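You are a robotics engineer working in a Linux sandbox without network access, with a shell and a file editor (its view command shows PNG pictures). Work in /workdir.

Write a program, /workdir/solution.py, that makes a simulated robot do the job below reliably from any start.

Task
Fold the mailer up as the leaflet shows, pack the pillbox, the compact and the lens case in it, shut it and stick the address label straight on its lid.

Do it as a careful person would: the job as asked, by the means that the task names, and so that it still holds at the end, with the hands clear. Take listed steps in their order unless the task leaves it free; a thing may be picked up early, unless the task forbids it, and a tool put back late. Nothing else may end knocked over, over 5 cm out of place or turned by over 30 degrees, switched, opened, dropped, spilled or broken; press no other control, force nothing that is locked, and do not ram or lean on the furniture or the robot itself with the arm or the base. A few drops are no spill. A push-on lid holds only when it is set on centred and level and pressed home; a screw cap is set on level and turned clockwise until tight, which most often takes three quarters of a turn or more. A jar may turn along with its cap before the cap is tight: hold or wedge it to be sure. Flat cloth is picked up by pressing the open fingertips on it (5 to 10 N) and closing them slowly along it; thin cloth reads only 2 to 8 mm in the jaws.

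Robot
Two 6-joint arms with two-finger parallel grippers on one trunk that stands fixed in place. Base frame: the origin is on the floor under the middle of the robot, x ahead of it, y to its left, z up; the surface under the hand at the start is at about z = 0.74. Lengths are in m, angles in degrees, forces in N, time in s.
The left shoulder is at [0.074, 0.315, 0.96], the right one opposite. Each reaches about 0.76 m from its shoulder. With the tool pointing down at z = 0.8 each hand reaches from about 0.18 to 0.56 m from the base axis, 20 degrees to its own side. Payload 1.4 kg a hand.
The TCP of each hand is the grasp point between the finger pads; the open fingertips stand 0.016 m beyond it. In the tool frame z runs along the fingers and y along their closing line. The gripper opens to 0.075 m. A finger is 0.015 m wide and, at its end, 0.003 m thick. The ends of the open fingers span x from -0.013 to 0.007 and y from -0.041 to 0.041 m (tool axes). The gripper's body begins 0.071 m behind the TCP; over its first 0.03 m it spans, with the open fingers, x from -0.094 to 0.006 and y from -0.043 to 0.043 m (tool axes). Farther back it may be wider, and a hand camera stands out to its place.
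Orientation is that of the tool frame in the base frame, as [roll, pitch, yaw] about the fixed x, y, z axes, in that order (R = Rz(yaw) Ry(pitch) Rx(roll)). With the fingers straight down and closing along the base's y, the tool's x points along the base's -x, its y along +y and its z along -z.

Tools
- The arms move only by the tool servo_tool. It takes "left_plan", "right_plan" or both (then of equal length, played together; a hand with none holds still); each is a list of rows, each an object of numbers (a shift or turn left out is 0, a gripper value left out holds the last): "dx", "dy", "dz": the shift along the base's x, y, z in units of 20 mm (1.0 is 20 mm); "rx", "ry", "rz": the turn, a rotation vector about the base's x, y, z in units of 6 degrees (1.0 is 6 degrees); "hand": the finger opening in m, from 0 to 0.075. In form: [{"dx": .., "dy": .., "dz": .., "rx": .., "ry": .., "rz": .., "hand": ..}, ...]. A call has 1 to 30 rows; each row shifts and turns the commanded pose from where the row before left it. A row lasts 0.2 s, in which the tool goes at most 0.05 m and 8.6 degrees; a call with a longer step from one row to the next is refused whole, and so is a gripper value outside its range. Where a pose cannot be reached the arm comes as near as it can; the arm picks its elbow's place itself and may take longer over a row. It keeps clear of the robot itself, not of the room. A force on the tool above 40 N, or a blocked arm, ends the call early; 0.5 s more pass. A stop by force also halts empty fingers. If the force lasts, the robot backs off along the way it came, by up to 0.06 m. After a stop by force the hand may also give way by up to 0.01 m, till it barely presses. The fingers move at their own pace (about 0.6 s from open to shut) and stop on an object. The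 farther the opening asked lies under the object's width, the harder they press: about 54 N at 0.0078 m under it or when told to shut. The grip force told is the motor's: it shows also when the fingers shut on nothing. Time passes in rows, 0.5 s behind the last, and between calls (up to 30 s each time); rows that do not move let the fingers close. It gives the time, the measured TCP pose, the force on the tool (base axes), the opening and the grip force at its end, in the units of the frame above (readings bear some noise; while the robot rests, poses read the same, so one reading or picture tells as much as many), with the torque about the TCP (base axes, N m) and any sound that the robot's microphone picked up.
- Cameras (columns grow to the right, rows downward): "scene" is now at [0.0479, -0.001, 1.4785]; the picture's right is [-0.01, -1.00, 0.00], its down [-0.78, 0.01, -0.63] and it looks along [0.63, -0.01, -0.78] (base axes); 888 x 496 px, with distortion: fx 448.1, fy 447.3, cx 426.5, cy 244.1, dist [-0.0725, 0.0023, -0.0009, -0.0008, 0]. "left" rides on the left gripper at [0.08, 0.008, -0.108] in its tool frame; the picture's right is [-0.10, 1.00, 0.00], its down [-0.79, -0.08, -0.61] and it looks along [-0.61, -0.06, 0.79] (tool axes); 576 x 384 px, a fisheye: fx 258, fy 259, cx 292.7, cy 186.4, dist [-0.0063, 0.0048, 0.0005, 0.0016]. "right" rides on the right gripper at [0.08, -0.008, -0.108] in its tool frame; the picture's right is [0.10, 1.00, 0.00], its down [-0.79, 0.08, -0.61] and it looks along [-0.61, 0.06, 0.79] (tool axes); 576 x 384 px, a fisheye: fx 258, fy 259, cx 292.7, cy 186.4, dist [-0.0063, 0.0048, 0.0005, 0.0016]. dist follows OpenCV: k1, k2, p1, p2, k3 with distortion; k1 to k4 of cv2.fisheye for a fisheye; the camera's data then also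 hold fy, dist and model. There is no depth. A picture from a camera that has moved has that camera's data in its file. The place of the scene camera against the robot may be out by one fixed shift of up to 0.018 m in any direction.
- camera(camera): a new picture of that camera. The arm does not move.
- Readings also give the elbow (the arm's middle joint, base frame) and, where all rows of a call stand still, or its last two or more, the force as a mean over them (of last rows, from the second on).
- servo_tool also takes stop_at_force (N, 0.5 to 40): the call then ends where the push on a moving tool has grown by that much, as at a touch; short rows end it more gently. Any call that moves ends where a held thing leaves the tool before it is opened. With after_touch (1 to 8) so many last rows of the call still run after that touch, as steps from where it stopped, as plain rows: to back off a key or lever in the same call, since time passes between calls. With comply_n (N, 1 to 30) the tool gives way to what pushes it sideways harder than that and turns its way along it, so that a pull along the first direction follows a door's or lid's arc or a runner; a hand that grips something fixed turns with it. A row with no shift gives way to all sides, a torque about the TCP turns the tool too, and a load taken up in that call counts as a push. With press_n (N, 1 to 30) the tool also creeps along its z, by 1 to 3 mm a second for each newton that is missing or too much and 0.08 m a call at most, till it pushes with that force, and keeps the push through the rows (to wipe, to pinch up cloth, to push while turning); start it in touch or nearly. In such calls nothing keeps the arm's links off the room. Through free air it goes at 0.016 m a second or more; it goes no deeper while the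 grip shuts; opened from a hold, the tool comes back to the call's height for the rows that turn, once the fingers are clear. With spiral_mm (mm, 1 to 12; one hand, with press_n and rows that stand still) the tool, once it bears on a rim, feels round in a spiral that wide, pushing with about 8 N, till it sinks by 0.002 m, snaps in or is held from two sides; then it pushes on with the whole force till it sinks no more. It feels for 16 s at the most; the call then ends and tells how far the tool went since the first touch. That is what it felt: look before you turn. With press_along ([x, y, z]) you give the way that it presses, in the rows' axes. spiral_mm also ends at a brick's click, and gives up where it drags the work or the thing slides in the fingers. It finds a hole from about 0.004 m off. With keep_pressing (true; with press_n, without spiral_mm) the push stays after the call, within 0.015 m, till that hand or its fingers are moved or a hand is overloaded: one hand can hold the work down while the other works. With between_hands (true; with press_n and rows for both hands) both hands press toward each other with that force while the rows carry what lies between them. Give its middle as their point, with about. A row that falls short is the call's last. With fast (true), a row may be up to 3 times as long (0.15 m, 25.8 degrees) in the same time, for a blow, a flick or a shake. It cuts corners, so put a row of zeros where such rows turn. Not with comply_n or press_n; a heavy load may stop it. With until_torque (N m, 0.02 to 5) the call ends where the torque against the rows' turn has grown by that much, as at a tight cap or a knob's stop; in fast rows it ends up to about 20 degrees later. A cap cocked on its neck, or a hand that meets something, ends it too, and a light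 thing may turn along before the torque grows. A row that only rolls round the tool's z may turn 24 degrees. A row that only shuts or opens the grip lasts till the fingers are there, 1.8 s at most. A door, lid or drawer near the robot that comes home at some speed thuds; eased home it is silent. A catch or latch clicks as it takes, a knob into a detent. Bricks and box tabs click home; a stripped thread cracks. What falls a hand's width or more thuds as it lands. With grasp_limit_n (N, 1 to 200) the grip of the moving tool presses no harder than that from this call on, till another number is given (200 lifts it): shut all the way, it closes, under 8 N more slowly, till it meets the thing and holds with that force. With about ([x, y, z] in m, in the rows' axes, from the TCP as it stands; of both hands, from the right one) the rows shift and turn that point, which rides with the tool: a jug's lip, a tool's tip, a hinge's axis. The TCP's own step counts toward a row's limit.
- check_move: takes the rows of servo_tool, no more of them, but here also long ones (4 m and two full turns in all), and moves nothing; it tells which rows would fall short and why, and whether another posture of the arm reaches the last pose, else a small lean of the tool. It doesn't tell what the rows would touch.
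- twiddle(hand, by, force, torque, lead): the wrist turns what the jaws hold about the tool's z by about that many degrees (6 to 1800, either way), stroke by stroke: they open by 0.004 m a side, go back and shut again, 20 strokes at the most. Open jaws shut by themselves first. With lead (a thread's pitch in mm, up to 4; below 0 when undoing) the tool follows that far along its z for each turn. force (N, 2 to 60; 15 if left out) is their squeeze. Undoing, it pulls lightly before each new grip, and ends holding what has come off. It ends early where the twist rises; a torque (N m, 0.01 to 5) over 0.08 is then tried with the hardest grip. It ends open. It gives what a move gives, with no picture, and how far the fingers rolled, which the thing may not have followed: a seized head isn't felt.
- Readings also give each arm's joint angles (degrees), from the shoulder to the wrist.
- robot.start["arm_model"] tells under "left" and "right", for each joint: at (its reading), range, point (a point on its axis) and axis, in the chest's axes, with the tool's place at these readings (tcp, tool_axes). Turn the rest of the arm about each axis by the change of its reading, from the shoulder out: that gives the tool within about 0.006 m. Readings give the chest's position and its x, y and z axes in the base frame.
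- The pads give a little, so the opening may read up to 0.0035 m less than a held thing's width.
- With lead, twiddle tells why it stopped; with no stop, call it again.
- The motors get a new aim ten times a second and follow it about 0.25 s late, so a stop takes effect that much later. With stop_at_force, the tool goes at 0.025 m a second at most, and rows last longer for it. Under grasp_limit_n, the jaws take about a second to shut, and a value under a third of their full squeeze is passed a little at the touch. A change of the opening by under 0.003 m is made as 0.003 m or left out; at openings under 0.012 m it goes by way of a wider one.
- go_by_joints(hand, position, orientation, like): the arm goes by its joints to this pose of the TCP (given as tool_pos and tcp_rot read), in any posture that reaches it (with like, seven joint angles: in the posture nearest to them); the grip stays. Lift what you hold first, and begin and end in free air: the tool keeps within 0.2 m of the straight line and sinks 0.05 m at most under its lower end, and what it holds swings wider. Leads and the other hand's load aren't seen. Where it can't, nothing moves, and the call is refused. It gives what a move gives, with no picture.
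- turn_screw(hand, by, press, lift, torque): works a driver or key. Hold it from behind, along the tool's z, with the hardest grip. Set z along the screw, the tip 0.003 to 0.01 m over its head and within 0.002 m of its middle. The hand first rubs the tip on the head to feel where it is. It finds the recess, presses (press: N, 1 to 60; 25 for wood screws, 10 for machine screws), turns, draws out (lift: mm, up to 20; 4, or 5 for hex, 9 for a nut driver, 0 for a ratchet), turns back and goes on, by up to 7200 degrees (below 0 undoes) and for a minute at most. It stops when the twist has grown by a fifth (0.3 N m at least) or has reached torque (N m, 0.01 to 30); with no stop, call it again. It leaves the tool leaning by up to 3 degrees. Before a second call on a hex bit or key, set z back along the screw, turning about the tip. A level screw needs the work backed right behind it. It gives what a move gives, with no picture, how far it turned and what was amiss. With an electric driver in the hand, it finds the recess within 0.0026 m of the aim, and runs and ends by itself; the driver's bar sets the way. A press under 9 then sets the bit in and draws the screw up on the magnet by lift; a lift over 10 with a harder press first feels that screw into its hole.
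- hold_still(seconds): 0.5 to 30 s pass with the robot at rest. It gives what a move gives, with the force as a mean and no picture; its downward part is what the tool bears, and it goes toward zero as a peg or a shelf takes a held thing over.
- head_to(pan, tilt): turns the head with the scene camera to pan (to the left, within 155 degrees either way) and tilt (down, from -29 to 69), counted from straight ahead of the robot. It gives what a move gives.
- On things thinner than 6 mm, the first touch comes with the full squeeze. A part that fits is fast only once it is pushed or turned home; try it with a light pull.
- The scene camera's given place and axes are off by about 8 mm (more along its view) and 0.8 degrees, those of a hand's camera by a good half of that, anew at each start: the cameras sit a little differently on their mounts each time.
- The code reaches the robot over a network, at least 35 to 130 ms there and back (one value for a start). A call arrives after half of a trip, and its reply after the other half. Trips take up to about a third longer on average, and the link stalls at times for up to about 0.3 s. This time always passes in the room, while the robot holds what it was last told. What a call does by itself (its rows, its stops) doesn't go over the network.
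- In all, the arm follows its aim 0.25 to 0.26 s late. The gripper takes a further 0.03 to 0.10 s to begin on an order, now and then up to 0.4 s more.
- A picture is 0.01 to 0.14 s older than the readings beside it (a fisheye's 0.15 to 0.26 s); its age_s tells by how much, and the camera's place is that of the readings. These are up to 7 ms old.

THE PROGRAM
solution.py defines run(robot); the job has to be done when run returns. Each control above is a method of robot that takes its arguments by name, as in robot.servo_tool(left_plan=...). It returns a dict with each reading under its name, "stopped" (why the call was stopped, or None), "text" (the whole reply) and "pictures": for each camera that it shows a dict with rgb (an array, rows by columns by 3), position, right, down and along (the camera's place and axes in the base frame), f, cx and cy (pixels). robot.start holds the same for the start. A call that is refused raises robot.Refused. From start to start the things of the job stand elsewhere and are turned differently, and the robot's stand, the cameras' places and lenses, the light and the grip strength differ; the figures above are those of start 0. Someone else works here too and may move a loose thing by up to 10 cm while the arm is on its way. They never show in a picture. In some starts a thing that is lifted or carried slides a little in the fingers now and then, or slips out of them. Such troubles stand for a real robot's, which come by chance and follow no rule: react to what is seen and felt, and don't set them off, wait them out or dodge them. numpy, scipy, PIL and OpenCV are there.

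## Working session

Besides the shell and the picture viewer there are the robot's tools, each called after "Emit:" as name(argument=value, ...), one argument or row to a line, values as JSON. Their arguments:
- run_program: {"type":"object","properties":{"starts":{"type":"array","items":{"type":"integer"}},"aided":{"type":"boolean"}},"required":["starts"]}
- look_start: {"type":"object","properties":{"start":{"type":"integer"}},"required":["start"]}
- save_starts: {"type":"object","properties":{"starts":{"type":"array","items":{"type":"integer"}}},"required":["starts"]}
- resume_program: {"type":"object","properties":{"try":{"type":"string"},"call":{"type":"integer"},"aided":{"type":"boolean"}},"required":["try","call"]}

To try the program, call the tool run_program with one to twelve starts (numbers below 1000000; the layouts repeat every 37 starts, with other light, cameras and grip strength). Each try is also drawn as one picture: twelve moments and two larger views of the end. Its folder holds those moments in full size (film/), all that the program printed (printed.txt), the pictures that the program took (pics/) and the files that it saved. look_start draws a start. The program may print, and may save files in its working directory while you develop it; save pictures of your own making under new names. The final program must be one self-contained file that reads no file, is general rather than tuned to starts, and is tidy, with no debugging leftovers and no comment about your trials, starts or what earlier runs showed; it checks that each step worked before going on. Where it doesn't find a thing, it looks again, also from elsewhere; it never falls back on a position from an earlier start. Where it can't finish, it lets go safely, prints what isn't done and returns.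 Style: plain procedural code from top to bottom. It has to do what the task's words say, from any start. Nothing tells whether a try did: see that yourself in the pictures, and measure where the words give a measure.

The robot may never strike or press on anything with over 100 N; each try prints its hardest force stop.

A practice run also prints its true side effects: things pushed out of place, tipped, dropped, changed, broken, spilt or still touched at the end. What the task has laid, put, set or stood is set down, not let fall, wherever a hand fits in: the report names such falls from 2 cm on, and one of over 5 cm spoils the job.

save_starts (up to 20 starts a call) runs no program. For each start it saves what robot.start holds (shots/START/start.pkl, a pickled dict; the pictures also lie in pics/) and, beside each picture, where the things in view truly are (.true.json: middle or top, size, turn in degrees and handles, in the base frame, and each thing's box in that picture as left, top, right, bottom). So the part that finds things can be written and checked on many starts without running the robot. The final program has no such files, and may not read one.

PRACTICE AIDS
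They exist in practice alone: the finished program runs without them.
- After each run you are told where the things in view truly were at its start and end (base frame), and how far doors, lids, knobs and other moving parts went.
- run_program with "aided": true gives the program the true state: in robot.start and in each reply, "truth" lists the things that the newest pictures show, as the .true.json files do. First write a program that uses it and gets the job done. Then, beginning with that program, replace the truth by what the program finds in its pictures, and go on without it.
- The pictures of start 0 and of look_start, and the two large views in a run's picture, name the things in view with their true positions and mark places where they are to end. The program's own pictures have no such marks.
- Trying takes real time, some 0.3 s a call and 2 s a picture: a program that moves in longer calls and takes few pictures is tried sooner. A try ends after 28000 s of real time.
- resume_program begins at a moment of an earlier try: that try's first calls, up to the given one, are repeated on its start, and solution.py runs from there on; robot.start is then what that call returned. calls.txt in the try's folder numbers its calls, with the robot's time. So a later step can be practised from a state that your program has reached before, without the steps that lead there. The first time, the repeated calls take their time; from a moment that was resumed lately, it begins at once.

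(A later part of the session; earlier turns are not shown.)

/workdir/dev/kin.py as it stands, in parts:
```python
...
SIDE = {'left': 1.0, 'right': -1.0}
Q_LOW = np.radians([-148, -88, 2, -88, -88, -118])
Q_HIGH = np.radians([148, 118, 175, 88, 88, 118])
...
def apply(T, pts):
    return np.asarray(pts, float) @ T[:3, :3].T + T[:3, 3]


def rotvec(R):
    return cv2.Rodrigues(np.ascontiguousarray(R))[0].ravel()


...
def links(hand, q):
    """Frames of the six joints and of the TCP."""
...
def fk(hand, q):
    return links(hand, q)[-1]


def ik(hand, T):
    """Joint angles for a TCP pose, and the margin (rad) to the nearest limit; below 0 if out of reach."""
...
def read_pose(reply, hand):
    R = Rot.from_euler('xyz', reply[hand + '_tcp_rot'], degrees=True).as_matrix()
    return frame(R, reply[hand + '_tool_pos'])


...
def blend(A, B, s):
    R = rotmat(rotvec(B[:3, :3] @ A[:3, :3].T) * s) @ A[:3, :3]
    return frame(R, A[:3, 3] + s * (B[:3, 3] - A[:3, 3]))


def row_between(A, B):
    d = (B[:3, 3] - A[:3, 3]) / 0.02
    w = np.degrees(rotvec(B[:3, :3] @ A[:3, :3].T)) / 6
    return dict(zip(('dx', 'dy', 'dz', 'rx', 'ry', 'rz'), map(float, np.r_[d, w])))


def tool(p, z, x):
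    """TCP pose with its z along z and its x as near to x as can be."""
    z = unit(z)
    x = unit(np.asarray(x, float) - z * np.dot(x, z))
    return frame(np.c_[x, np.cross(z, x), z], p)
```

Emit:
run_program(
  starts=[0,3,11],
)

```text
start 0: the program ran to its end; ended at 150 s after 60 calls; force stops 0; side effects: none; picture: runs/006_start0/film.png
truly, at the start (base frame, m): mailer middle [0.463, 0.016, 0.741], turned -89.0 degrees; pillbox middle [0.403, 0.433, 0.759], turned 62.0 degrees; mailer inside top [0.467, 0.016, 0.743], turned -89.0 degrees; compact middle [0.474, 0.395, 0.758], turned 62.0 degrees; lens case middle [0.544, 0.357, 0.758], turned 62.0 degrees; address label middle [0.436, -0.342, 0.815], turned -82.0 degrees; label feeder middle [0.474, -0.336, 0.777], turned -82.0 degrees; mailer right inner wall middle [0.466, -0.173, 0.741], turned to 0.0 degrees (shut 90.0, open 0.0); mailer right wall top middle [0.465, -0.139, 0.741], turned to 0.0 degrees (shut 90.0, open 0.0); mailer right front ear middle [0.378, -0.095, 0.741], turned to -0.0 degrees (shut 90.0, open 0.0); lost property board middle [0.478, 0.392, 0.745], turned 62.0 degrees; mailer right outer wall middle [0.465, -0.104, 0.741], turned to -0.0 degrees (shut 90.0, open 0.0)
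truly, at the end (base frame, m): mailer middle [0.463, 0.016, 0.741], turned -89.0 degrees; pillbox middle [0.403, 0.433, 0.759], turned 62.0 degrees; mailer inside top [0.467, 0.016, 0.743], turned -89.0 degrees; compact middle [0.474, 0.395, 0.758], turned 62.0 degrees; lens case middle [0.544, 0.357, 0.758], turned 62.0 degrees; address label middle [0.436, -0.342, 0.815], turned -82.0 degrees; label feeder middle [0.474, -0.336, 0.777], turned -82.0 degrees; mailer left inner wall middle [0.461, 0.205, 0.741], turned to 0.0 degrees (shut 90.0, open 0.0); mailer left wall top middle [0.461, 0.171, 0.741], turned to 0.0 degrees (shut 90.0, open 0.0); mailer right inner wall middle [0.466, -0.173, 0.741], turned to 0.0 degrees (shut 90.0, open 0.0); mailer left front ear middle [0.375, 0.124, 0.741], turned to -0.0 degrees (shut 90.0, open 0.0); lost property board middle [0.478, 0.392, 0.745], turned 62.0 degrees; mailer left outer wall middle [0.462, 0.136, 0.741], turned to -0.0 degrees (shut 90.0, open 0.0); mailer right wall top middle [0.465, -0.139, 0.741], turned to 0.0 degrees (shut 90.0, open 0.0); mailer right front ear middle [0.378, -0.095, 0.741], turned to -0.0 degrees (shut 90.0, open 0.0); mailer right outer wall middle [0.465, -0.104, 0.741], turned to -0.0 degrees (shut 90.0, open 0.0)
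truly, parts that move: mailer right inner wall turns from 90 (shut) to 0 (open) degrees: 0 at the start, 0 to 0 on the way, 0 at the end; mailer right wall top turns from 90 (shut) to 0 (open) degrees: 0 at the start, 0 to 0 on the way, 0 at the end; mailer right front ear turns from 90 (shut) to 0 (open) degrees: -0 at the start, -0 to -0 on the way, -0 at the end; mailer right outer wall turns from 90 (shut) to 0 (open) degrees: -0 at the start, -0 to -0 on the way, -0 at the end; mailer left inner wall turns from 90 (shut) to 0 (open) degrees: 0 at the start, 0 to 0 on the way, 0 at the end; mailer left wall top turns from 90 (shut) to 0 (open) degrees: 0 at the start, 0 to 0 on the way, 0 at the end; mailer left front ear turns from 90 (shut) to 0 (open) degrees: -0 at the start, -0 to -0 on the way, -0 at the end; mailer left outer wall turns from 90 (shut) to 0 (open) degrees: -0 at the start, -0 to -0 on the way, -0 at the end
UNREACH left [-3. 69. 23. 87. -0. -3.]
UNREACH right [ 3. 69. 23. 87. -0.  3.]
UNREACH left [-6. 67. 24. 86.  5. -2.]
UNREACH right [-0. 66. 26. 88. -5. 11.]
UNREACH left [-6. 70. 19. 90. -4. -9.]
UNREACH right [-0. 66. 19. 88. -1. 11.]
UNREACH left [-6. 68. 18. 88. -4. -7.]
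UNREACH right [ 2. 65. 27. 89.  2. -4.]
UNREACH left [ -4.  71.  19.  85.  -8. -10.]
UNREACH right [ 1. 69. 23. 92. -3. -4.]
UNREACH left [-1. 65. 18. 94.  4. -6.]
UNREACH right [ 0. 68. 21. 92. -1. -3.]
UNREACH left [  0.  71.  18.  82.  -1. -10.]
UNREACH right [ 4. 71. 17. 91.  5. 10.]
UNREACH left [-2. 71. 19. 80. -7.  4.]
UNREACH right [ 4. 67. 22. 93.  2.  5.]
UNREACH left [ -7.  65.  19.  82.   8. -11.]
UNREACH left [-1. 66. 28. 92. -5. -1.]
UNREACH right [ 1. 67. 23. 87. -0.  4.]
UNREACH left [ -6.  69.  22.  89.  -0. -11.]
UNREACH right [ 6. 65. 28. 91.  7.  6.]
UNREACH left [-6. 69. 23. 89. -2. -1.]
UNREACH right [ 1. 68. 24. 86. -6. 11.]
UNREACH left [ -6.  69.  22.  89.  -4. -10.]
UNREACH right [ 3. 71. 22. 94. -2.  0.]
UNREACH left [-1. 69. 20. 84.  7.  4.]
UNREACH left [ -7.  67.  30.  90.   6. -11.]
UNREACH right [ 5. 69. 22. 90. -3.  4.]

start 3: the program ran to its end; ended at 149 s after 60 calls; force stops 0; side effects: none; picture: runs/006_start3/film.png
truly, at the start (base frame, m): mailer middle [0.438, 0.052, 0.741], turned -97.0 degrees; pillbox middle [0.44, 0.349, 0.759], turned 78.0 degrees; mailer inside top [0.442, 0.051, 0.743], turned -97.0 degrees; compact middle [0.518, 0.333, 0.758], turned 78.0 degrees; lens case middle [0.596, 0.316, 0.758], turned 78.0 degrees; address label middle [0.429, -0.335, 0.815], turned -115.0 degrees; label feeder middle [0.464, -0.35, 0.777], turned -115.0 degrees; mailer right inner wall middle [0.416, -0.136, 0.741], turned to 0.0 degrees (shut 90.0, open 0.0); mailer right wall top middle [0.42, -0.102, 0.741], turned to 0.0 degrees (shut 90.0, open 0.0); mailer right outer wall middle [0.424, -0.068, 0.741], turned to -0.0 degrees (shut 90.0, open 0.0)
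truly, at the end (base frame, m): mailer middle [0.438, 0.052, 0.741], turned -97.0 degrees; pillbox middle [0.44, 0.349, 0.759], turned 78.0 degrees; mailer inside top [0.442, 0.051, 0.743], turned -97.0 degrees; compact middle [0.518, 0.333, 0.758], turned 78.0 degrees; lens case middle [0.596, 0.316, 0.758], turned 78.0 degrees; address label middle [0.429, -0.335, 0.815], turned -115.0 degrees; label feeder middle [0.464, -0.35, 0.777], turned -115.0 degrees; mailer left inner wall middle [0.46, 0.239, 0.741], turned to 0.0 degrees (shut 90.0, open 0.0); mailer left wall top middle [0.456, 0.205, 0.741], turned to 0.0 degrees (shut 90.0, open 0.0); mailer left front ear middle [0.365, 0.171, 0.741], turned to -0.0 degrees (shut 90.0, open 0.0); mailer left outer wall middle [0.452, 0.171, 0.741], turned to -0.0 degrees (shut 90.0, open 0.0); lost property board middle [0.523, 0.332, 0.745], turned 78.0 degrees; mailer right inner wall middle [0.416, -0.136, 0.741], turned to 0.0 degrees (shut 90.0, open 0.0); mailer right wall top middle [0.42, -0.102, 0.741], turned to 0.0 degrees (shut 90.0, open 0.0); mailer left back ear middle [0.537, 0.151, 0.741], turned to 0.0 degrees (shut 90.0, open 0.0); mailer front wall middle [0.351, 0.062, 0.741], turned to 0.0 degrees (shut 90.0, open 0.0)
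truly, parts that move: mailer right inner wall turns from 90 (shut) to 0 (open) degrees: 0 at the start, 0 to 0 on the way, 0 at the end; mailer right wall top turns from 90 (shut) to 0 (open) degrees: 0 at the start, 0 to 0 on the way, 0 at the end; mailer right outer wall turns from 90 (shut) to 0 (open) degrees: -0 at the start, -0 to -0 on the way, -0 at the end; mailer left inner wall turns from 90 (shut) to 0 (open) degrees: 0 at the start, 0 to 0 on the way, 0 at the end; mailer left wall top turns from 90 (shut) to 0 (open) degrees: 0 at the start, 0 to 0 on the way, 0 at the end; mailer left front ear turns from 90 (shut) to 0 (open) degrees: -0 at the start, -0 to -0 on the way, -0 at the end; mailer left outer wall turns from 90 (shut) to 0 (open) degrees: -0 at the start, -0 to -0 on the way, -0 at the end; mailer left back ear turns from 90 (shut) to 0 (open) degrees: 0 at the start, 0 to 0 on the way, 0 at the end
UNREACH left [-3. 69. 23. 87. -0. -3.]
UNREACH right [ 3. 69. 23. 87. -0.  3.]
UNREACH left [-6. 67. 24. 86.  5. -2.]
UNREACH right [-0. 66. 26. 88. -5. 11.]
UNREACH left [-6. 70. 19. 90. -4. -9.]
UNREACH right [-0. 66. 19. 88. -1. 11.]
UNREACH left [-6. 68. 18. 88. -4. -7.]
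UNREACH right [ 2. 65. 27. 89.  2. -4.]
UNREACH left [ -4.  71.  19.  85.  -8. -10.]
UNREACH right [ 1. 69. 23. 92. -3. -4.]
UNREACH left [-1. 65. 18. 94.  4. -6.]
UNREACH right [ 0. 68. 21. 92. -1. -3.]
UNREACH left [  0.  71.  18.  82.  -1. -10.]
UNREACH right [ 4. 71. 17. 91.  5. 10.]
UNREACH left [-2. 71. 19. 80. -7.  4.]
UNREACH right [ 4. 67. 22. 93.  2.  5.]
UNREACH left [ -7.  65.  19.  82.   8. -11.]
UNREACH left [-1. 66. 28. 92. -5. -1.]
UNREACH right [ 1. 67. 23. 87. -0.  4.]
UNREACH left [ -6.  69.  22.  89.  -0. -11.]
UNREACH right [ 6. 65. 28. 91.  7.  6.]
UNREACH left [-6. 69. 23. 89. -2. -1.]
UNREACH right [ 1. 68. 24. 86. -6. 11.]
UNREACH left [ -6.  69.  22.  89.  -4. -10.]
UNREACH right [ 3. 71. 22. 94. -2.  0.]
UNREACH left [-1. 69. 20. 84.  7.  4.]
UNREACH left [ -7.  67.  30.  90.   6. -11.]
UNREACH right [ 5. 69. 22. 90. -3.  4.]

start 11: the program ran to its end; ended at 152 s after 60 calls; force stops 0; side effects: none; picture: runs/006_start11/film.png
truly, at the start (base frame, m): mailer middle [0.475, -0.061, 0.741], turned -106.0 degrees; pillbox middle [0.504, 0.367, 0.759], turned 117.0 degrees; mailer inside top [0.479, -0.062, 0.743], turned -106.0 degrees; compact middle [0.575, 0.403, 0.758], turned 117.0 degrees; lens case middle [0.646, 0.44, 0.758], turned 117.0 degrees; address label middle [0.546, -0.36, 0.815], turned -78.0 degrees; mailer right inner wall middle [0.425, -0.243, 0.741], turned to 0.0 degrees (shut 90.0, open 0.0); mailer right wall top middle [0.434, -0.21, 0.741], turned to 0.0 degrees (shut 90.0, open 0.0); label feeder middle [0.583, -0.352, 0.777], turned -78.0 degrees; mailer right front ear middle [0.362, -0.143, 0.741], turned to -0.0 degrees (shut 90.0, open 0.0); mailer right outer wall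 middle [0.443, -0.176, 0.741], turned to -0.0 degrees (shut 90.0, open 0.0); mailer right back ear middle [0.529, -0.19, 0.741], turned to 0.0 degrees (shut 90.0, open 0.0); lost property board middle [0.579, 0.405, 0.745], turned 117.0 degrees; mailer right lid wing middle [0.617, -0.204, 0.741], turned to 0.0 degrees (shut 90.0, open 0.0)
truly, at the end (base frame, m): mailer middle [0.475, -0.061, 0.741], turned -106.0 degrees; pillbox middle [0.504, 0.367, 0.759], turned 117.0 degrees; mailer inside top [0.479, -0.062, 0.743], turned -106.0 degrees; compact middle [0.575, 0.403, 0.758], turned 117.0 degrees; lens case middle [0.646, 0.44, 0.758], turned 117.0 degrees; address label middle [0.546, -0.36, 0.815], turned -78.0 degrees; mailer right inner wall middle [0.425, -0.243, 0.741], turned to 0.0 degrees (shut 90.0, open 0.0); mailer right wall top middle [0.434, -0.21, 0.741], turned to 0.0 degrees (shut 90.0, open 0.0); mailer right outer wall middle [0.443, -0.176, 0.741], turned to -0.0 degrees (shut 90.0, open 0.0); mailer right front ear middle [0.362, -0.143, 0.741], turned to -0.0 degrees (shut 90.0, open 0.0); mailer right back ear middle [0.529, -0.19, 0.741], turned to 0.0 degrees (shut 90.0, open 0.0); label feeder middle [0.583, -0.352, 0.777], turned -78.0 degrees; mailer left inner wall middle [0.526, 0.121, 0.741], turned to 0.0 degrees (shut 90.0, open 0.0); mailer left front ear middle [0.421, 0.068, 0.741], turned to -0.0 degrees (shut 90.0, open 0.0); mailer left wall top middle [0.517, 0.088, 0.741], turned to 0.0 degrees (shut 90.0, open 0.0); lost property board middle [0.579, 0.405, 0.745], turned 117.0 degrees
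truly, parts that move: mailer right inner wall turns from 90 (shut) to 0 (open) degrees: 0 at the start, 0 to 0 on the way, 0 at the end; mailer right wall top turns from 90 (shut) to 0 (open) degrees: 0 at the start, 0 to 0 on the way, 0 at the end; mailer right front ear turns from 90 (shut) to 0 (open) degrees: -0 at the start, -0 to -0 on the way, -0 at the end; mailer right outer wall turns from 90 (shut) to 0 (open) degrees: -0 at the start, -0 to -0 on the way, -0 at the end; mailer right back ear turns from 90 (shut) to 0 (open) degrees: 0 at the start, 0 to 0 on the way, 0 at the end; mailer right lid wing turns from 90 (shut) to 0 (open) degrees: 0 at the start, 0 to 0 on the way, 0 at the end; mailer left inner wall turns from 90 (shut) to 0 (open) degrees: 0 at the start, 0 to 0 on the way, 0 at the end; mailer left front ear turns from 90 (shut) to 0 (open) degrees: -0 at the start, -0 to -0 on the way, -0 at the end
UNREACH left [-3. 69. 23. 87. -0. -3.]
UNREACH right [ 3. 69. 23. 87. -0.  3.]
UNREACH left [-6. 67. 24. 86.  5. -2.]
UNREACH right [-0. 66. 26. 88. -5. 11.]
UNREACH left [-6. 70. 19. 90. -4. -9.]
UNREACH right [-0. 66. 19. 88. -1. 11.]
UNREACH left [-6. 68. 18. 88. -4. -7.]
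UNREACH right [ 2. 65. 27. 89.  2. -4.]
UNREACH left [ -4.  71.  19.  85.  -8. -10.]
UNREACH right [ 1. 69. 23. 92. -3. -4.]
UNREACH left [-1. 65. 18. 94.  4. -6.]
UNREACH right [ 0. 68. 21. 92. -1. -3.]
UNREACH left [  0.  71.  18.  82.  -1. -10.]
UNREACH right [ 4. 71. 17. 91.  5. 10.]
UNREACH left [-2. 71. 19. 80. -7.  4.]
UNREACH right [ 4. 67. 22. 93.  2.  5.]
UNREACH left [ -7.  65.  19.  82.   8. -11.]
UNREACH left [-1. 66. 28. 92. -5. -1.]
UNREACH right [ 1. 67. 23. 87. -0.  4.]
UNREACH left [ -6.  69.  22.  89.  -0. -11.]
UNREACH right [ 6. 65. 28. 91.  7.  6.]
UNREACH left [-6. 69. 23. 89. -2. -1.]
UNREACH right [ 1. 68. 24. 86. -6. 11.]
UNREACH left [ -6.  69.  22.  89.  -4. -10.]
UNREACH right [ 3. 71. 22. 94. -2.  0.]
UNREACH left [-1. 69. 20. 84.  7.  4.]
UNREACH left [ -7.  67.  30.  90.   6. -11.]
UNREACH right [ 5. 69. 22. 90. -3.  4.]
```

```bash
cd /workdir; ls runs; cat > dev/t3.py <<'EOF'
import pickle,sys,glob
for f in ['kin','cam','model']: exec(open(f'dev/{f}.py').read())
np.set_printoptions(precision=2,suppress=True,linewidth=200)
im=np.full((6*200,6*300,3),255,np.uint8)
for a,f in enumerate(sorted(glob.glob('runs/*/log.pkl'))[-3:]):
  L=pickle.load(open(f,'rb'))
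  for b,h in enumerate(SIDE):
    Q=np.degrees([ik(h,read_pose(e['r'],h))[0] for e in L]);C=np.degrees([ik(h,e['cmd'][h])[0] for e in L])
    for j in range(6):
        ox,oy=j*300+150,(2*a+b)*200+100
        cv2.line(im,(ox-140,oy),(ox+140,oy),(0,0,0));cv2.line(im,(ox,oy-90),(ox,oy+90),(0,0,0))
        for y in (-3,-2,-1,1,2,3): cv2.line(im,(ox-140,oy-y*25),(ox+140,oy-y*25),(220,220,220))
        for i in range(1,len(L)):
            cv2.circle(im,(int(ox+np.clip((Q[i,j]-Q[i-1,j])*14,-140,140)),int(oy-(C[i,j]-Q[i,j])*25)),3,[(255,0,0),(0,160,0),(0,0,255),(200,200,0)][L[i]['k']],-1)
cv2.imwrite('/tmp/a.png',im)
EOF
python3 dev/t3.py
```

```text
003_start0
004_start0
005_start0
006_start0
006_start11
006_start3
```

View /tmp/a.png

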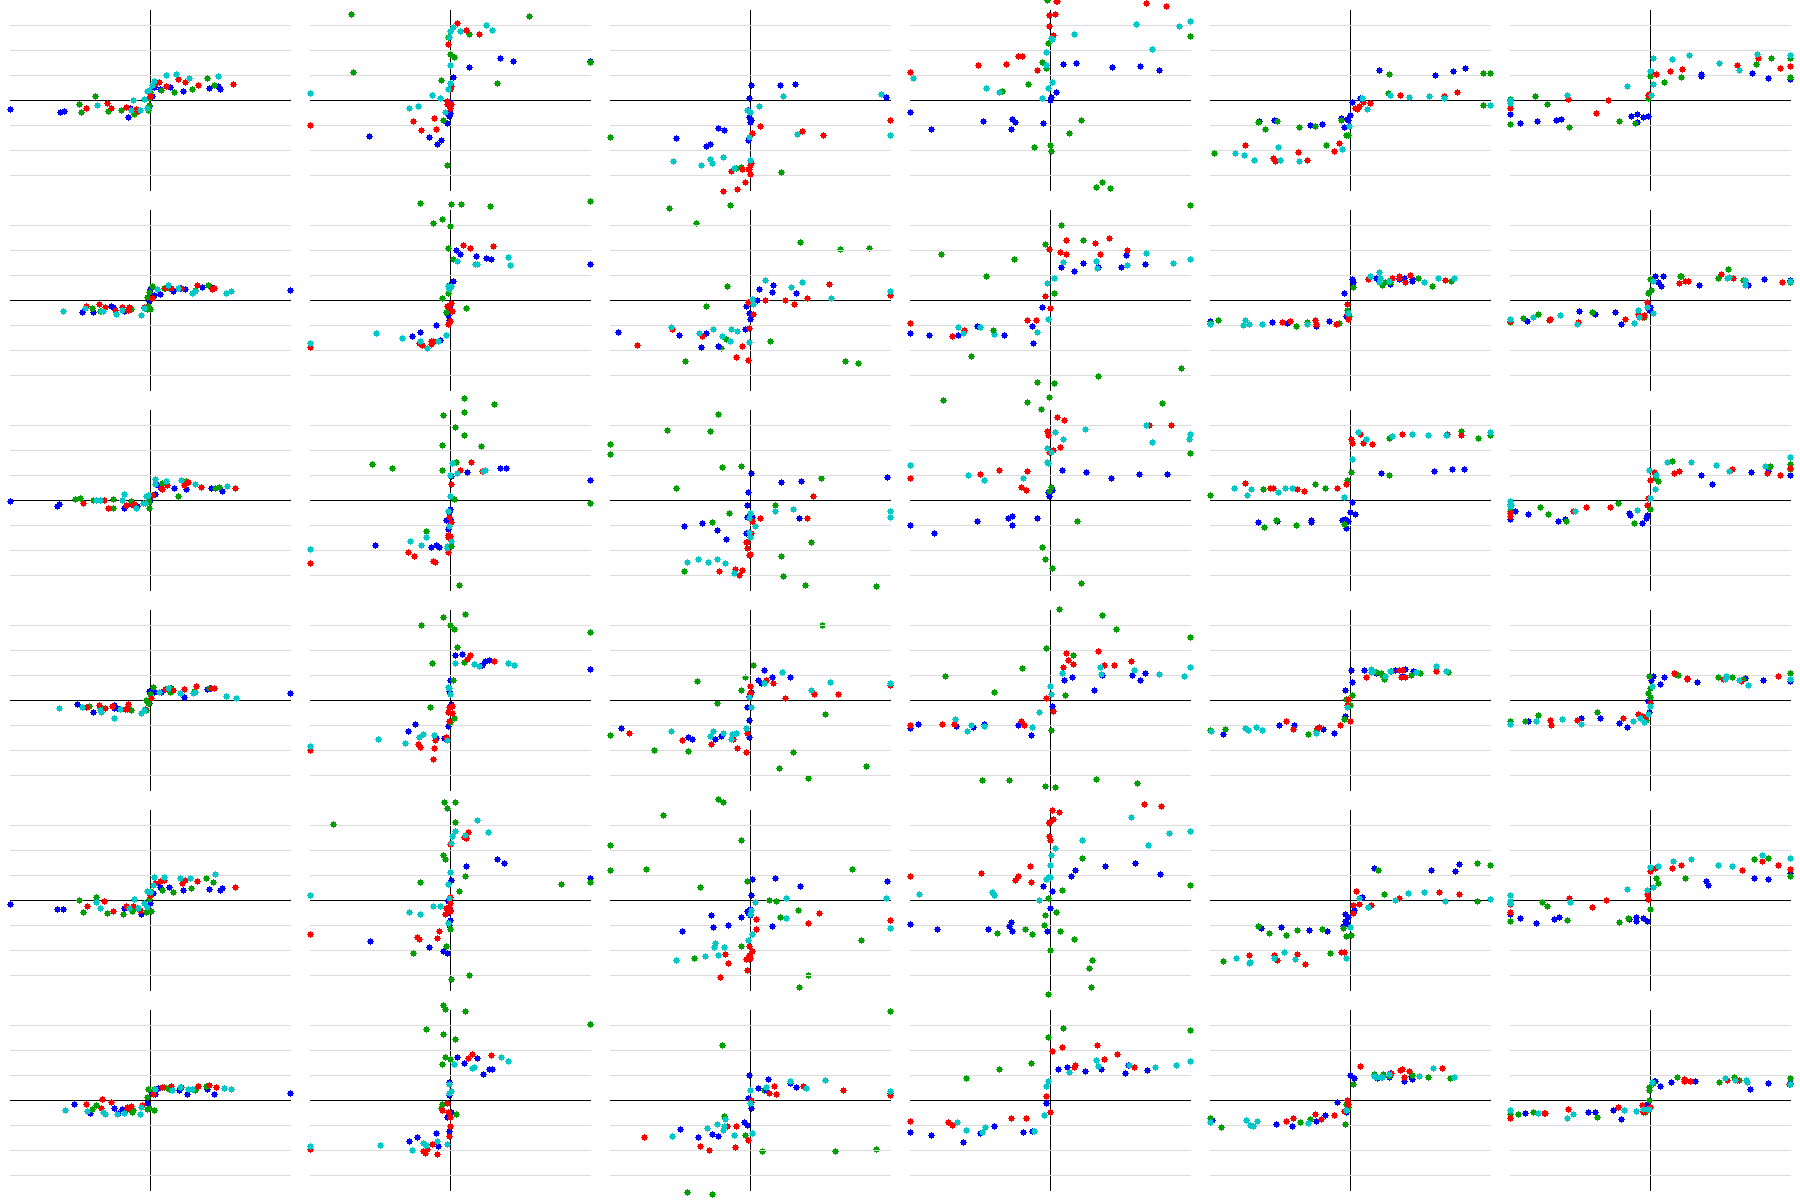

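```bash
cd /workdir; cat > dev/t3.py <<'EOF'
import pickle,sys,glob
for f in ['kin','cam','model']: exec(open(f'dev/{f}.py').read())
np.set_printoptions(precision=2,suppress=True,linewidth=200)
def jac(h,q):
    L=links(h,q);p=L[-1][:3,3]
    A=[L[i][:3,a] for i,a in enumerate((2,1,1,1,0,2))]
    return np.array([np.r_[np.cross(a,p-T[:3,3]),a] for a,T in zip(A,L)]).T
for f in sorted(glob.glob('runs/006*/log.pkl')):
  L=pickle.load(open(f,'rb'))
  for h in SIDE:
    E=[e for e in L if e['k']==0]
    Q=np.array([ik(h,read_pose(e['r'],h))[0] for e in E]);C=np.array([ik(h,e['cmd'][h])[0] for e in E])
    tau=np.array([jac(h,q).T@np.r_[e['r'][h+'_ft_force'],e['r'][h+'_wrist_torque']] for q,e in zip(Q,E)])
    fit=[np.polyfit(C[:,j]-Q[:,j],-tau[:,j],1) for j in range(6)]
    dq=np.diff(Q,axis=0);o=np.degrees(C-Q)[1:]
    print(h,np.array(fit)[:,0],np.array([np.std(np.polyval(fit[j],C[:,j]-Q[:,j])+tau[:,j]) for j in range(6)]),np.array([np.median(o[dq[:,j]>0.005,j]) for j in range(6)]),np.array([np.median(o[dq[:,j]<-0.005,j]) for j in range(6)]))
EOF
python3 dev/t3.py
cat > dev/motion.py <<'EOF'


# The joints are springs behind dry friction: how stiff they are, and how far they trail their aim.
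STIFF = np.array([80.0, 80.0, 80.0, 10.0, 10.0, 10.0])
TRAIL = np.radians([0.38, 1.5, 0.95, 1.1, 0.88, 0.72])
SAG = np.radians([0.0, 0.0, -0.35, 0.0, 0.0, 0.0])


class Failed(Exception):
    """A step could not be done."""


S = {}


def begin(robot):
    S.clear()
    S.update(robot=robot, reply=robot.start, aim={}, want={}, way={}, grip={}, push={})
    for hand in SIDE:
        S['aim'][hand] = read_pose(robot.start, hand)
        S['want'][hand] = ik(hand, S['aim'][hand])[0]
        S['way'][hand] = np.zeros(6)
        S['grip'][hand] = robot.start[hand + '_gripper_width']
        S['push'][hand] = np.zeros(3)


def jacobian(hand, q):
    L = links(hand, q)
    axes = [T[:3, a] for T, a in zip(L, (2, 1, 1, 1, 0, 2))]
    return np.array([np.r_[np.cross(a, L[-1][:3, 3] - T[:3, 3]), a] for a, T in zip(axes, L)]).T


def joints(hand):
    return ik(hand, read_pose(S['reply'], hand))[0]


def send(rows, **options):
    """rows: hand -> list of (joint angles, opening, push). The aim leads by the friction and the push."""
    plans = {}
    for hand, path in rows.items():
        plan = []
        for q, grip, push in path:
            step = q - S['want'][hand]
            S['way'][hand] = np.clip(S['way'][hand] + step / np.radians(0.06), -1, 1)
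            lead = SAG + S['way'][hand] * TRAIL + jacobian(hand, q)[:3].T @ push / STIFF
            aim = fk(hand, np.clip(q + lead, Q_LOW + 0.01, Q_HIGH - 0.01))
            plan.append(dict(row_between(S['aim'][hand], aim), hand=float(grip)))
            S['aim'][hand], S['want'][hand], S['grip'][hand], S['push'][hand] = aim, q, grip, push
        plans[hand + '_plan'] = plan
    count = len(plan)
    for k in range(0, count, 30):
        S['reply'] = S['robot'].servo_tool(**{n: p[k:k + 30] for n, p in plans.items()}, **options)
        if S['reply']['stopped']:
            note('STOPPED', S['reply']['stopped'])
            for hand in rows:
                S['aim'][hand] = read_pose(S['reply'], hand)
                S['want'][hand] = joints(hand)
                S['way'][hand] = np.zeros(6)
                S['push'][hand] = np.zeros(3)
            return False
    return True
EOF
cat > dev/dbg.py <<'EOF'


import pickle, time
LOG = []
np.set_printoptions(precision=1, suppress=True, linewidth=200)
def note(*a):
    with open('log.txt', 'a') as f:
        print('%.0f' % S['reply'].get('t', 0), *a, file=f)
def snap(c, tag=''):
    p = S['robot'].camera(camera=c)
    LOG.append(dict(cam=c, tag=tag, pic=p['pictures'][c], r={k: v for k, v in S['reply'].items() if k not in ('pictures', 'text')},
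                    want=dict(S['want']), way=dict(S['way']), truth=p.get('truth')))
    return p
def dump():
    pickle.dump(LOG, open('log.pkl', 'wb'))
def rgo(v=0.03, w=0.08, grip=None, extra=1, push=None, opts={}, **tg):
    n = 1
    A = {h: fk(h, S['want'][h]) for h in tg}
    for h, T in tg.items():
        n = max(n, math.ceil(np.linalg.norm(T[:3, 3] - A[h][:3, 3]) / v), math.ceil(np.linalg.norm(rotvec(T[:3, :3] @ A[h][:3, :3].T)) / w))
    rows = {}
    for h, T in tg.items():
        rows[h] = []
        for i in list(range(1, n + 1)) + [n] * extra:
            q, m = ik(h, blend(A[h], T, i / n))
            if m < 0: raise Failed('reach %s %s' % (h, np.degrees(q)))
            rows[h].append((q, S['grip'][h] if grip is None else grip, np.zeros(3) if push is None else np.array(push, float)))
    return send(rows, **opts)
EOF
cat > dev/exp4.py <<'EOF'
def run(robot):
    begin(robot)
    try: work()
    except Failed as e: note('FAILED',e)
    dump()
def work():
    m=[t for t in S['reply']['truth'] if t['name']=='mailer'][0]
    rgo(**{h:tool((0.28,0.4*SIDE[h],0.95),(0,0,-1),(-1,0,0)) for h in SIDE})
    snap('scene','clear')
    rng=np.random.default_rng(0)
    for h in ['right','left']:
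        n=0
        rgo(**{h:tool((0.4,0.1*SIDE[h],0.9),(0,0,-1),(-1,0,0))})
        while n<14:
            p=np.array([m['centre'][0],m['centre'][1],0.825])+rng.uniform(-1,1,3)*(0.08,0.08,0.02)
            a=rng.uniform(-1.4,1.4)+(0.6 if h=='right' else -0.6)
            z=np.r_[rng.uniform(-0.6,0.6,2),-1]
            T=tool(p,z,(-math.cos(a),-math.sin(a),0))
            A=fk(h,S['want'][h])
            if min(ik(h,blend(A,T,s))[1] for s in np.linspace(0.1,1,10))<0.1 or apply(T,(0.09,0,-0.108))[2]<0.85: continue
            rgo(**{h:T},extra=2);snap(h,'cal');n+=1
            note(h,np.degrees(joints(h)-S['want'][h]),1000*(read_pose(S['reply'],h)[:3,3]-T[:3,3]),S['way'][h])
        rgo(**{h:tool((0.4,0.1*SIDE[h],0.9),(0,0,-1),(-1,0,0))})
        rgo(**{h:tool((0.28,0.4*SIDE[h],0.95),(0,0,-1),(-1,0,0))})
    snap('scene','clear')
EOF
cat dev/kin.py dev/motion.py dev/dbg.py dev/exp4.py > solution.py
```

```text
left [ 51.6    1.4  102.73   0.6    3.66   7.59] [0.23 0.83 0.97 1.29 0.23 0.07] [0.45 1.55 0.57 1.33 1.16 0.92] [-0.47 -1.56 -1.39 -0.91 -0.91 -0.81]
right [ 41.39  -4.84 108.28  17.93   7.7    6.88] [0.21 0.76 1.17 1.39 0.16 0.05] [0.43 1.75 0.28 1.3  0.81 0.71] [-0.47 -1.37 -1.42 -1.4  -0.91 -0.59]
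left [ 40.33  -0.38 111.21   3.96   7.03   7.42] [0.19 0.89 1.08 1.42 0.14 0.05] [0.47 1.27 0.73 1.04 1.18 0.99] [-0.24 -1.85 -1.14 -0.8  -0.85 -0.63]
right [ 57.83  -5.38 101.54  17.59   7.61   6.24] [0.2  0.92 0.99 1.48 0.19 0.07] [0.41 1.58 0.89 0.89 1.17 0.78] [-0.33 -1.4  -1.54 -1.05 -1.1  -0.84]
left [ 41.2    4.5  130.75   0.84   6.5    7.75] [0.24 0.82 0.83 1.33 0.19 0.06] [0.46 1.47 0.75 1.17 1.17 0.81] [-0.37 -1.92 -1.03 -1.11 -1.1  -0.76]
right [ 61.25   1.6  101.7    7.17   9.31   5.1 ] [0.22 0.92 1.01 1.32 0.2  0.07] [0.37 1.46 0.5  1.22 0.86 0.69] [-0.4  -1.58 -1.38 -1.34 -0.84 -0.51]
```

Emit:
run_program(
  starts=[0,13],
  aided=true,
)

```text
start 0: the program ran to its end; ended at 143 s after 68 calls; force stops 0; side effects: none; picture: runs/007_start0/film.png
truly, at the start (base frame, m): mailer middle [0.463, 0.016, 0.741], turned -89.0 degrees; pillbox middle [0.403, 0.433, 0.759], turned 62.0 degrees; mailer inside top [0.467, 0.016, 0.743], turned -89.0 degrees; compact middle [0.474, 0.395, 0.758], turned 62.0 degrees; lens case middle [0.544, 0.357, 0.758], turned 62.0 degrees; address label middle [0.436, -0.342, 0.815], turned -82.0 degrees; label feeder middle [0.474, -0.336, 0.777], turned -82.0 degrees; mailer right inner wall middle [0.466, -0.173, 0.741], turned to 0.0 degrees (shut 90.0, open 0.0); mailer right wall top middle [0.465, -0.139, 0.741], turned to 0.0 degrees (shut 90.0, open 0.0); mailer right front ear middle [0.378, -0.095, 0.741], turned to -0.0 degrees (shut 90.0, open 0.0); lost property board middle [0.478, 0.392, 0.745], turned 62.0 degrees; mailer right outer wall middle [0.465, -0.104, 0.741], turned to -0.0 degrees (shut 90.0, open 0.0)
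truly, at the end (base frame, m): mailer middle [0.463, 0.016, 0.741], turned -89.0 degrees; pillbox middle [0.403, 0.433, 0.759], turned 62.0 degrees; mailer inside top [0.467, 0.016, 0.743], turned -89.0 degrees; compact middle [0.474, 0.395, 0.758], turned 62.0 degrees; lens case middle [0.544, 0.357, 0.758], turned 62.0 degrees; address label middle [0.436, -0.342, 0.815], turned -82.0 degrees; label feeder middle [0.474, -0.336, 0.777], turned -82.0 degrees; lost property board middle [0.478, 0.392, 0.745], turned 62.0 degrees; mailer left inner wall middle [0.461, 0.205, 0.741], turned to 0.0 degrees (shut 90.0, open 0.0); mailer left front ear middle [0.375, 0.124, 0.741], turned to -0.0 degrees (shut 90.0, open 0.0); mailer left wall top middle [0.461, 0.171, 0.741], turned to 0.0 degrees (shut 90.0, open 0.0); mailer right inner wall middle [0.466, -0.173, 0.741], turned to 0.0 degrees (shut 90.0, open 0.0); mailer left outer wall middle [0.462, 0.136, 0.741], turned to -0.0 degrees (shut 90.0, open 0.0); mailer right wall top middle [0.465, -0.139, 0.741], turned to 0.0 degrees (shut 90.0, open 0.0); mailer right front ear middle [0.378, -0.095, 0.741], turned to -0.0 degrees (shut 90.0, open 0.0); mailer right outer wall middle [0.465, -0.104, 0.741], turned to -0.0 degrees (shut 90.0, open 0.0)
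truly, parts that move: mailer right inner wall turns from 90 (shut) to 0 (open) degrees: 0 at the start, 0 to 0 on the way, 0 at the end; mailer right wall top turns from 90 (shut) to 0 (open) degrees: 0 at the start, 0 to 0 on the way, 0 at the end; mailer right front ear turns from 90 (shut) to 0 (open) degrees: -0 at the start, -0 to -0 on the way, -0 at the end; mailer right outer wall turns from 90 (shut) to 0 (open) degrees: -0 at the start, -0 to -0 on the way, -0 at the end; mailer left inner wall turns from 90 (shut) to 0 (open) degrees: 0 at the start, 0 to 0 on the way, 0 at the end; mailer left front ear turns from 90 (shut) to 0 (open) degrees: -0 at the start, -0 to -0 on the way, -0 at the end; mailer left wall top turns from 90 (shut) to 0 (open) degrees: 0 at the start, 0 to 0 on the way, 0 at the end; mailer left outer wall turns from 90 (shut) to 0 (open) degrees: -0 at the start, -0 to -0 on the way, -0 at the end

start 13: the program crashed; ended at 43 s after 25 calls; force stops 0; side effects: none; picture: runs/007_start13/film.png
truly, at the start (base frame, m): mailer middle [0.473, 0.079, 0.741], turned -87.0 degrees; pillbox middle [0.57, 0.447, 0.759], turned -88.0 degrees; mailer inside top [0.477, 0.079, 0.743], turned -87.0 degrees; compact middle [0.49, 0.444, 0.758], turned -88.0 degrees; lens case middle [0.41, 0.44, 0.758], turned -88.0 degrees; address label middle [0.503, -0.288, 0.815], turned -89.0 degrees; label feeder middle [0.541, -0.287, 0.777], turned -89.0 degrees; lost property board middle [0.485, 0.444, 0.745], turned -88.0 degrees; mailer right inner wall middle [0.483, -0.11, 0.741], turned to 0.0 degrees (shut 90.0, open 0.0); mailer right wall top middle [0.482, -0.075, 0.741], turned to 0.0 degrees (shut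 90.0, open 0.0); mailer right front ear middle [0.393, -0.035, 0.741], turned to -0.0 degrees (shut 90.0, open 0.0); mailer right outer wall middle [0.48, -0.041, 0.741], turned to -0.0 degrees (shut 90.0, open 0.0)
truly, at the end (base frame, m): mailer middle [0.473, 0.079, 0.741], turned -87.0 degrees; pillbox middle [0.57, 0.447, 0.759], turned -88.0 degrees; mailer inside top [0.477, 0.079, 0.743], turned -87.0 degrees; compact middle [0.49, 0.444, 0.758], turned -88.0 degrees; lens case middle [0.41, 0.44, 0.758], turned -88.0 degrees; address label middle [0.503, -0.288, 0.815], turned -89.0 degrees; mailer front wall middle [0.385, 0.074, 0.741], turned to 0.0 degrees (shut 90.0, open 0.0); mailer right front ear middle [0.393, -0.035, 0.741], turned to -0.0 degrees (shut 90.0, open 0.0); mailer left front ear middle [0.38, 0.184, 0.741], turned to -0.0 degrees (shut 90.0, open 0.0); mailer right outer wall middle [0.48, -0.041, 0.741], turned to -0.0 degrees (shut 90.0, open 0.0); mailer left outer wall middle [0.466, 0.199, 0.741], turned to -0.0 degrees (shut 90.0, open 0.0); mailer back wall middle [0.561, 0.084, 0.741], turned to -0.0 degrees (shut 90.0, open 0.0); mailer right wall top middle [0.482, -0.075, 0.741], turned to 0.0 degrees (shut 90.0, open 0.0); mailer left wall top middle [0.464, 0.234, 0.741], turned to 0.0 degrees (shut 90.0, open 0.0); mailer right back ear middle [0.566, -0.026, 0.741], turned to 0.0 degrees (shut 90.0, open 0.0); mailer right inner wall middle [0.483, -0.11, 0.741], turned to 0.0 degrees (shut 90.0, open 0.0)
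truly, parts that move: mailer right inner wall turns from 90 (shut) to 0 (open) degrees: 0 at the start, 0 to 0 on the way, 0 at the end; mailer right wall top turns from 90 (shut) to 0 (open) degrees: 0 at the start, 0 to 0 on the way, 0 at the end; mailer right front ear turns from 90 (shut) to 0 (open) degrees: -0 at the start, -0 to -0 on the way, -0 at the end; mailer right outer wall turns from 90 (shut) to 0 (open) degrees: -0 at the start, -0 to -0 on the way, -0 at the end; mailer left inner wall turns from 90 (shut) to 0 (open) degrees: 0 at the start, 0 to 0 on the way, 0 at the end; mailer left front ear turns from 90 (shut) to 0 (open) degrees: -0 at the start, -0 to -0 on the way, -0 at the end; mailer left wall top turns from 90 (shut) to 0 (open) degrees: 0 at the start, 0 to 0 on the way, 0 at the end; mailer left outer wall turns from 90 (shut) to 0 (open) degrees: -0 at the start, -0 to -0 on the way, -0 at the end
Traceback (most recent call last):
  File "solution.py", line 214, in run
    try: work()
         ~~~~^^
  File "solution.py", line 232, in work
    rgo(**{h:T},extra=2);snap(h,'cal');n+=1
    ~~~^^^^^^^^^^^^^^^^^
  File "solution.py", line 211, in rgo
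    return send(rows, **opts)
  File "solution.py", line 174, in send
    S['reply'] = S['robot'].servo_tool(**{n: p[k:k + 30] for n, p in plans.items()}, **options)
                 ~~~~~~~~~~~~~~~~~~~~~^^^^^^^^^^^^^^^^^^^^^^^^^^^^^^^^^^^^^^^^^^^^^^^^^^^^^^^^^
Refused: row 1 steps farther than a row can; nothing moved
```

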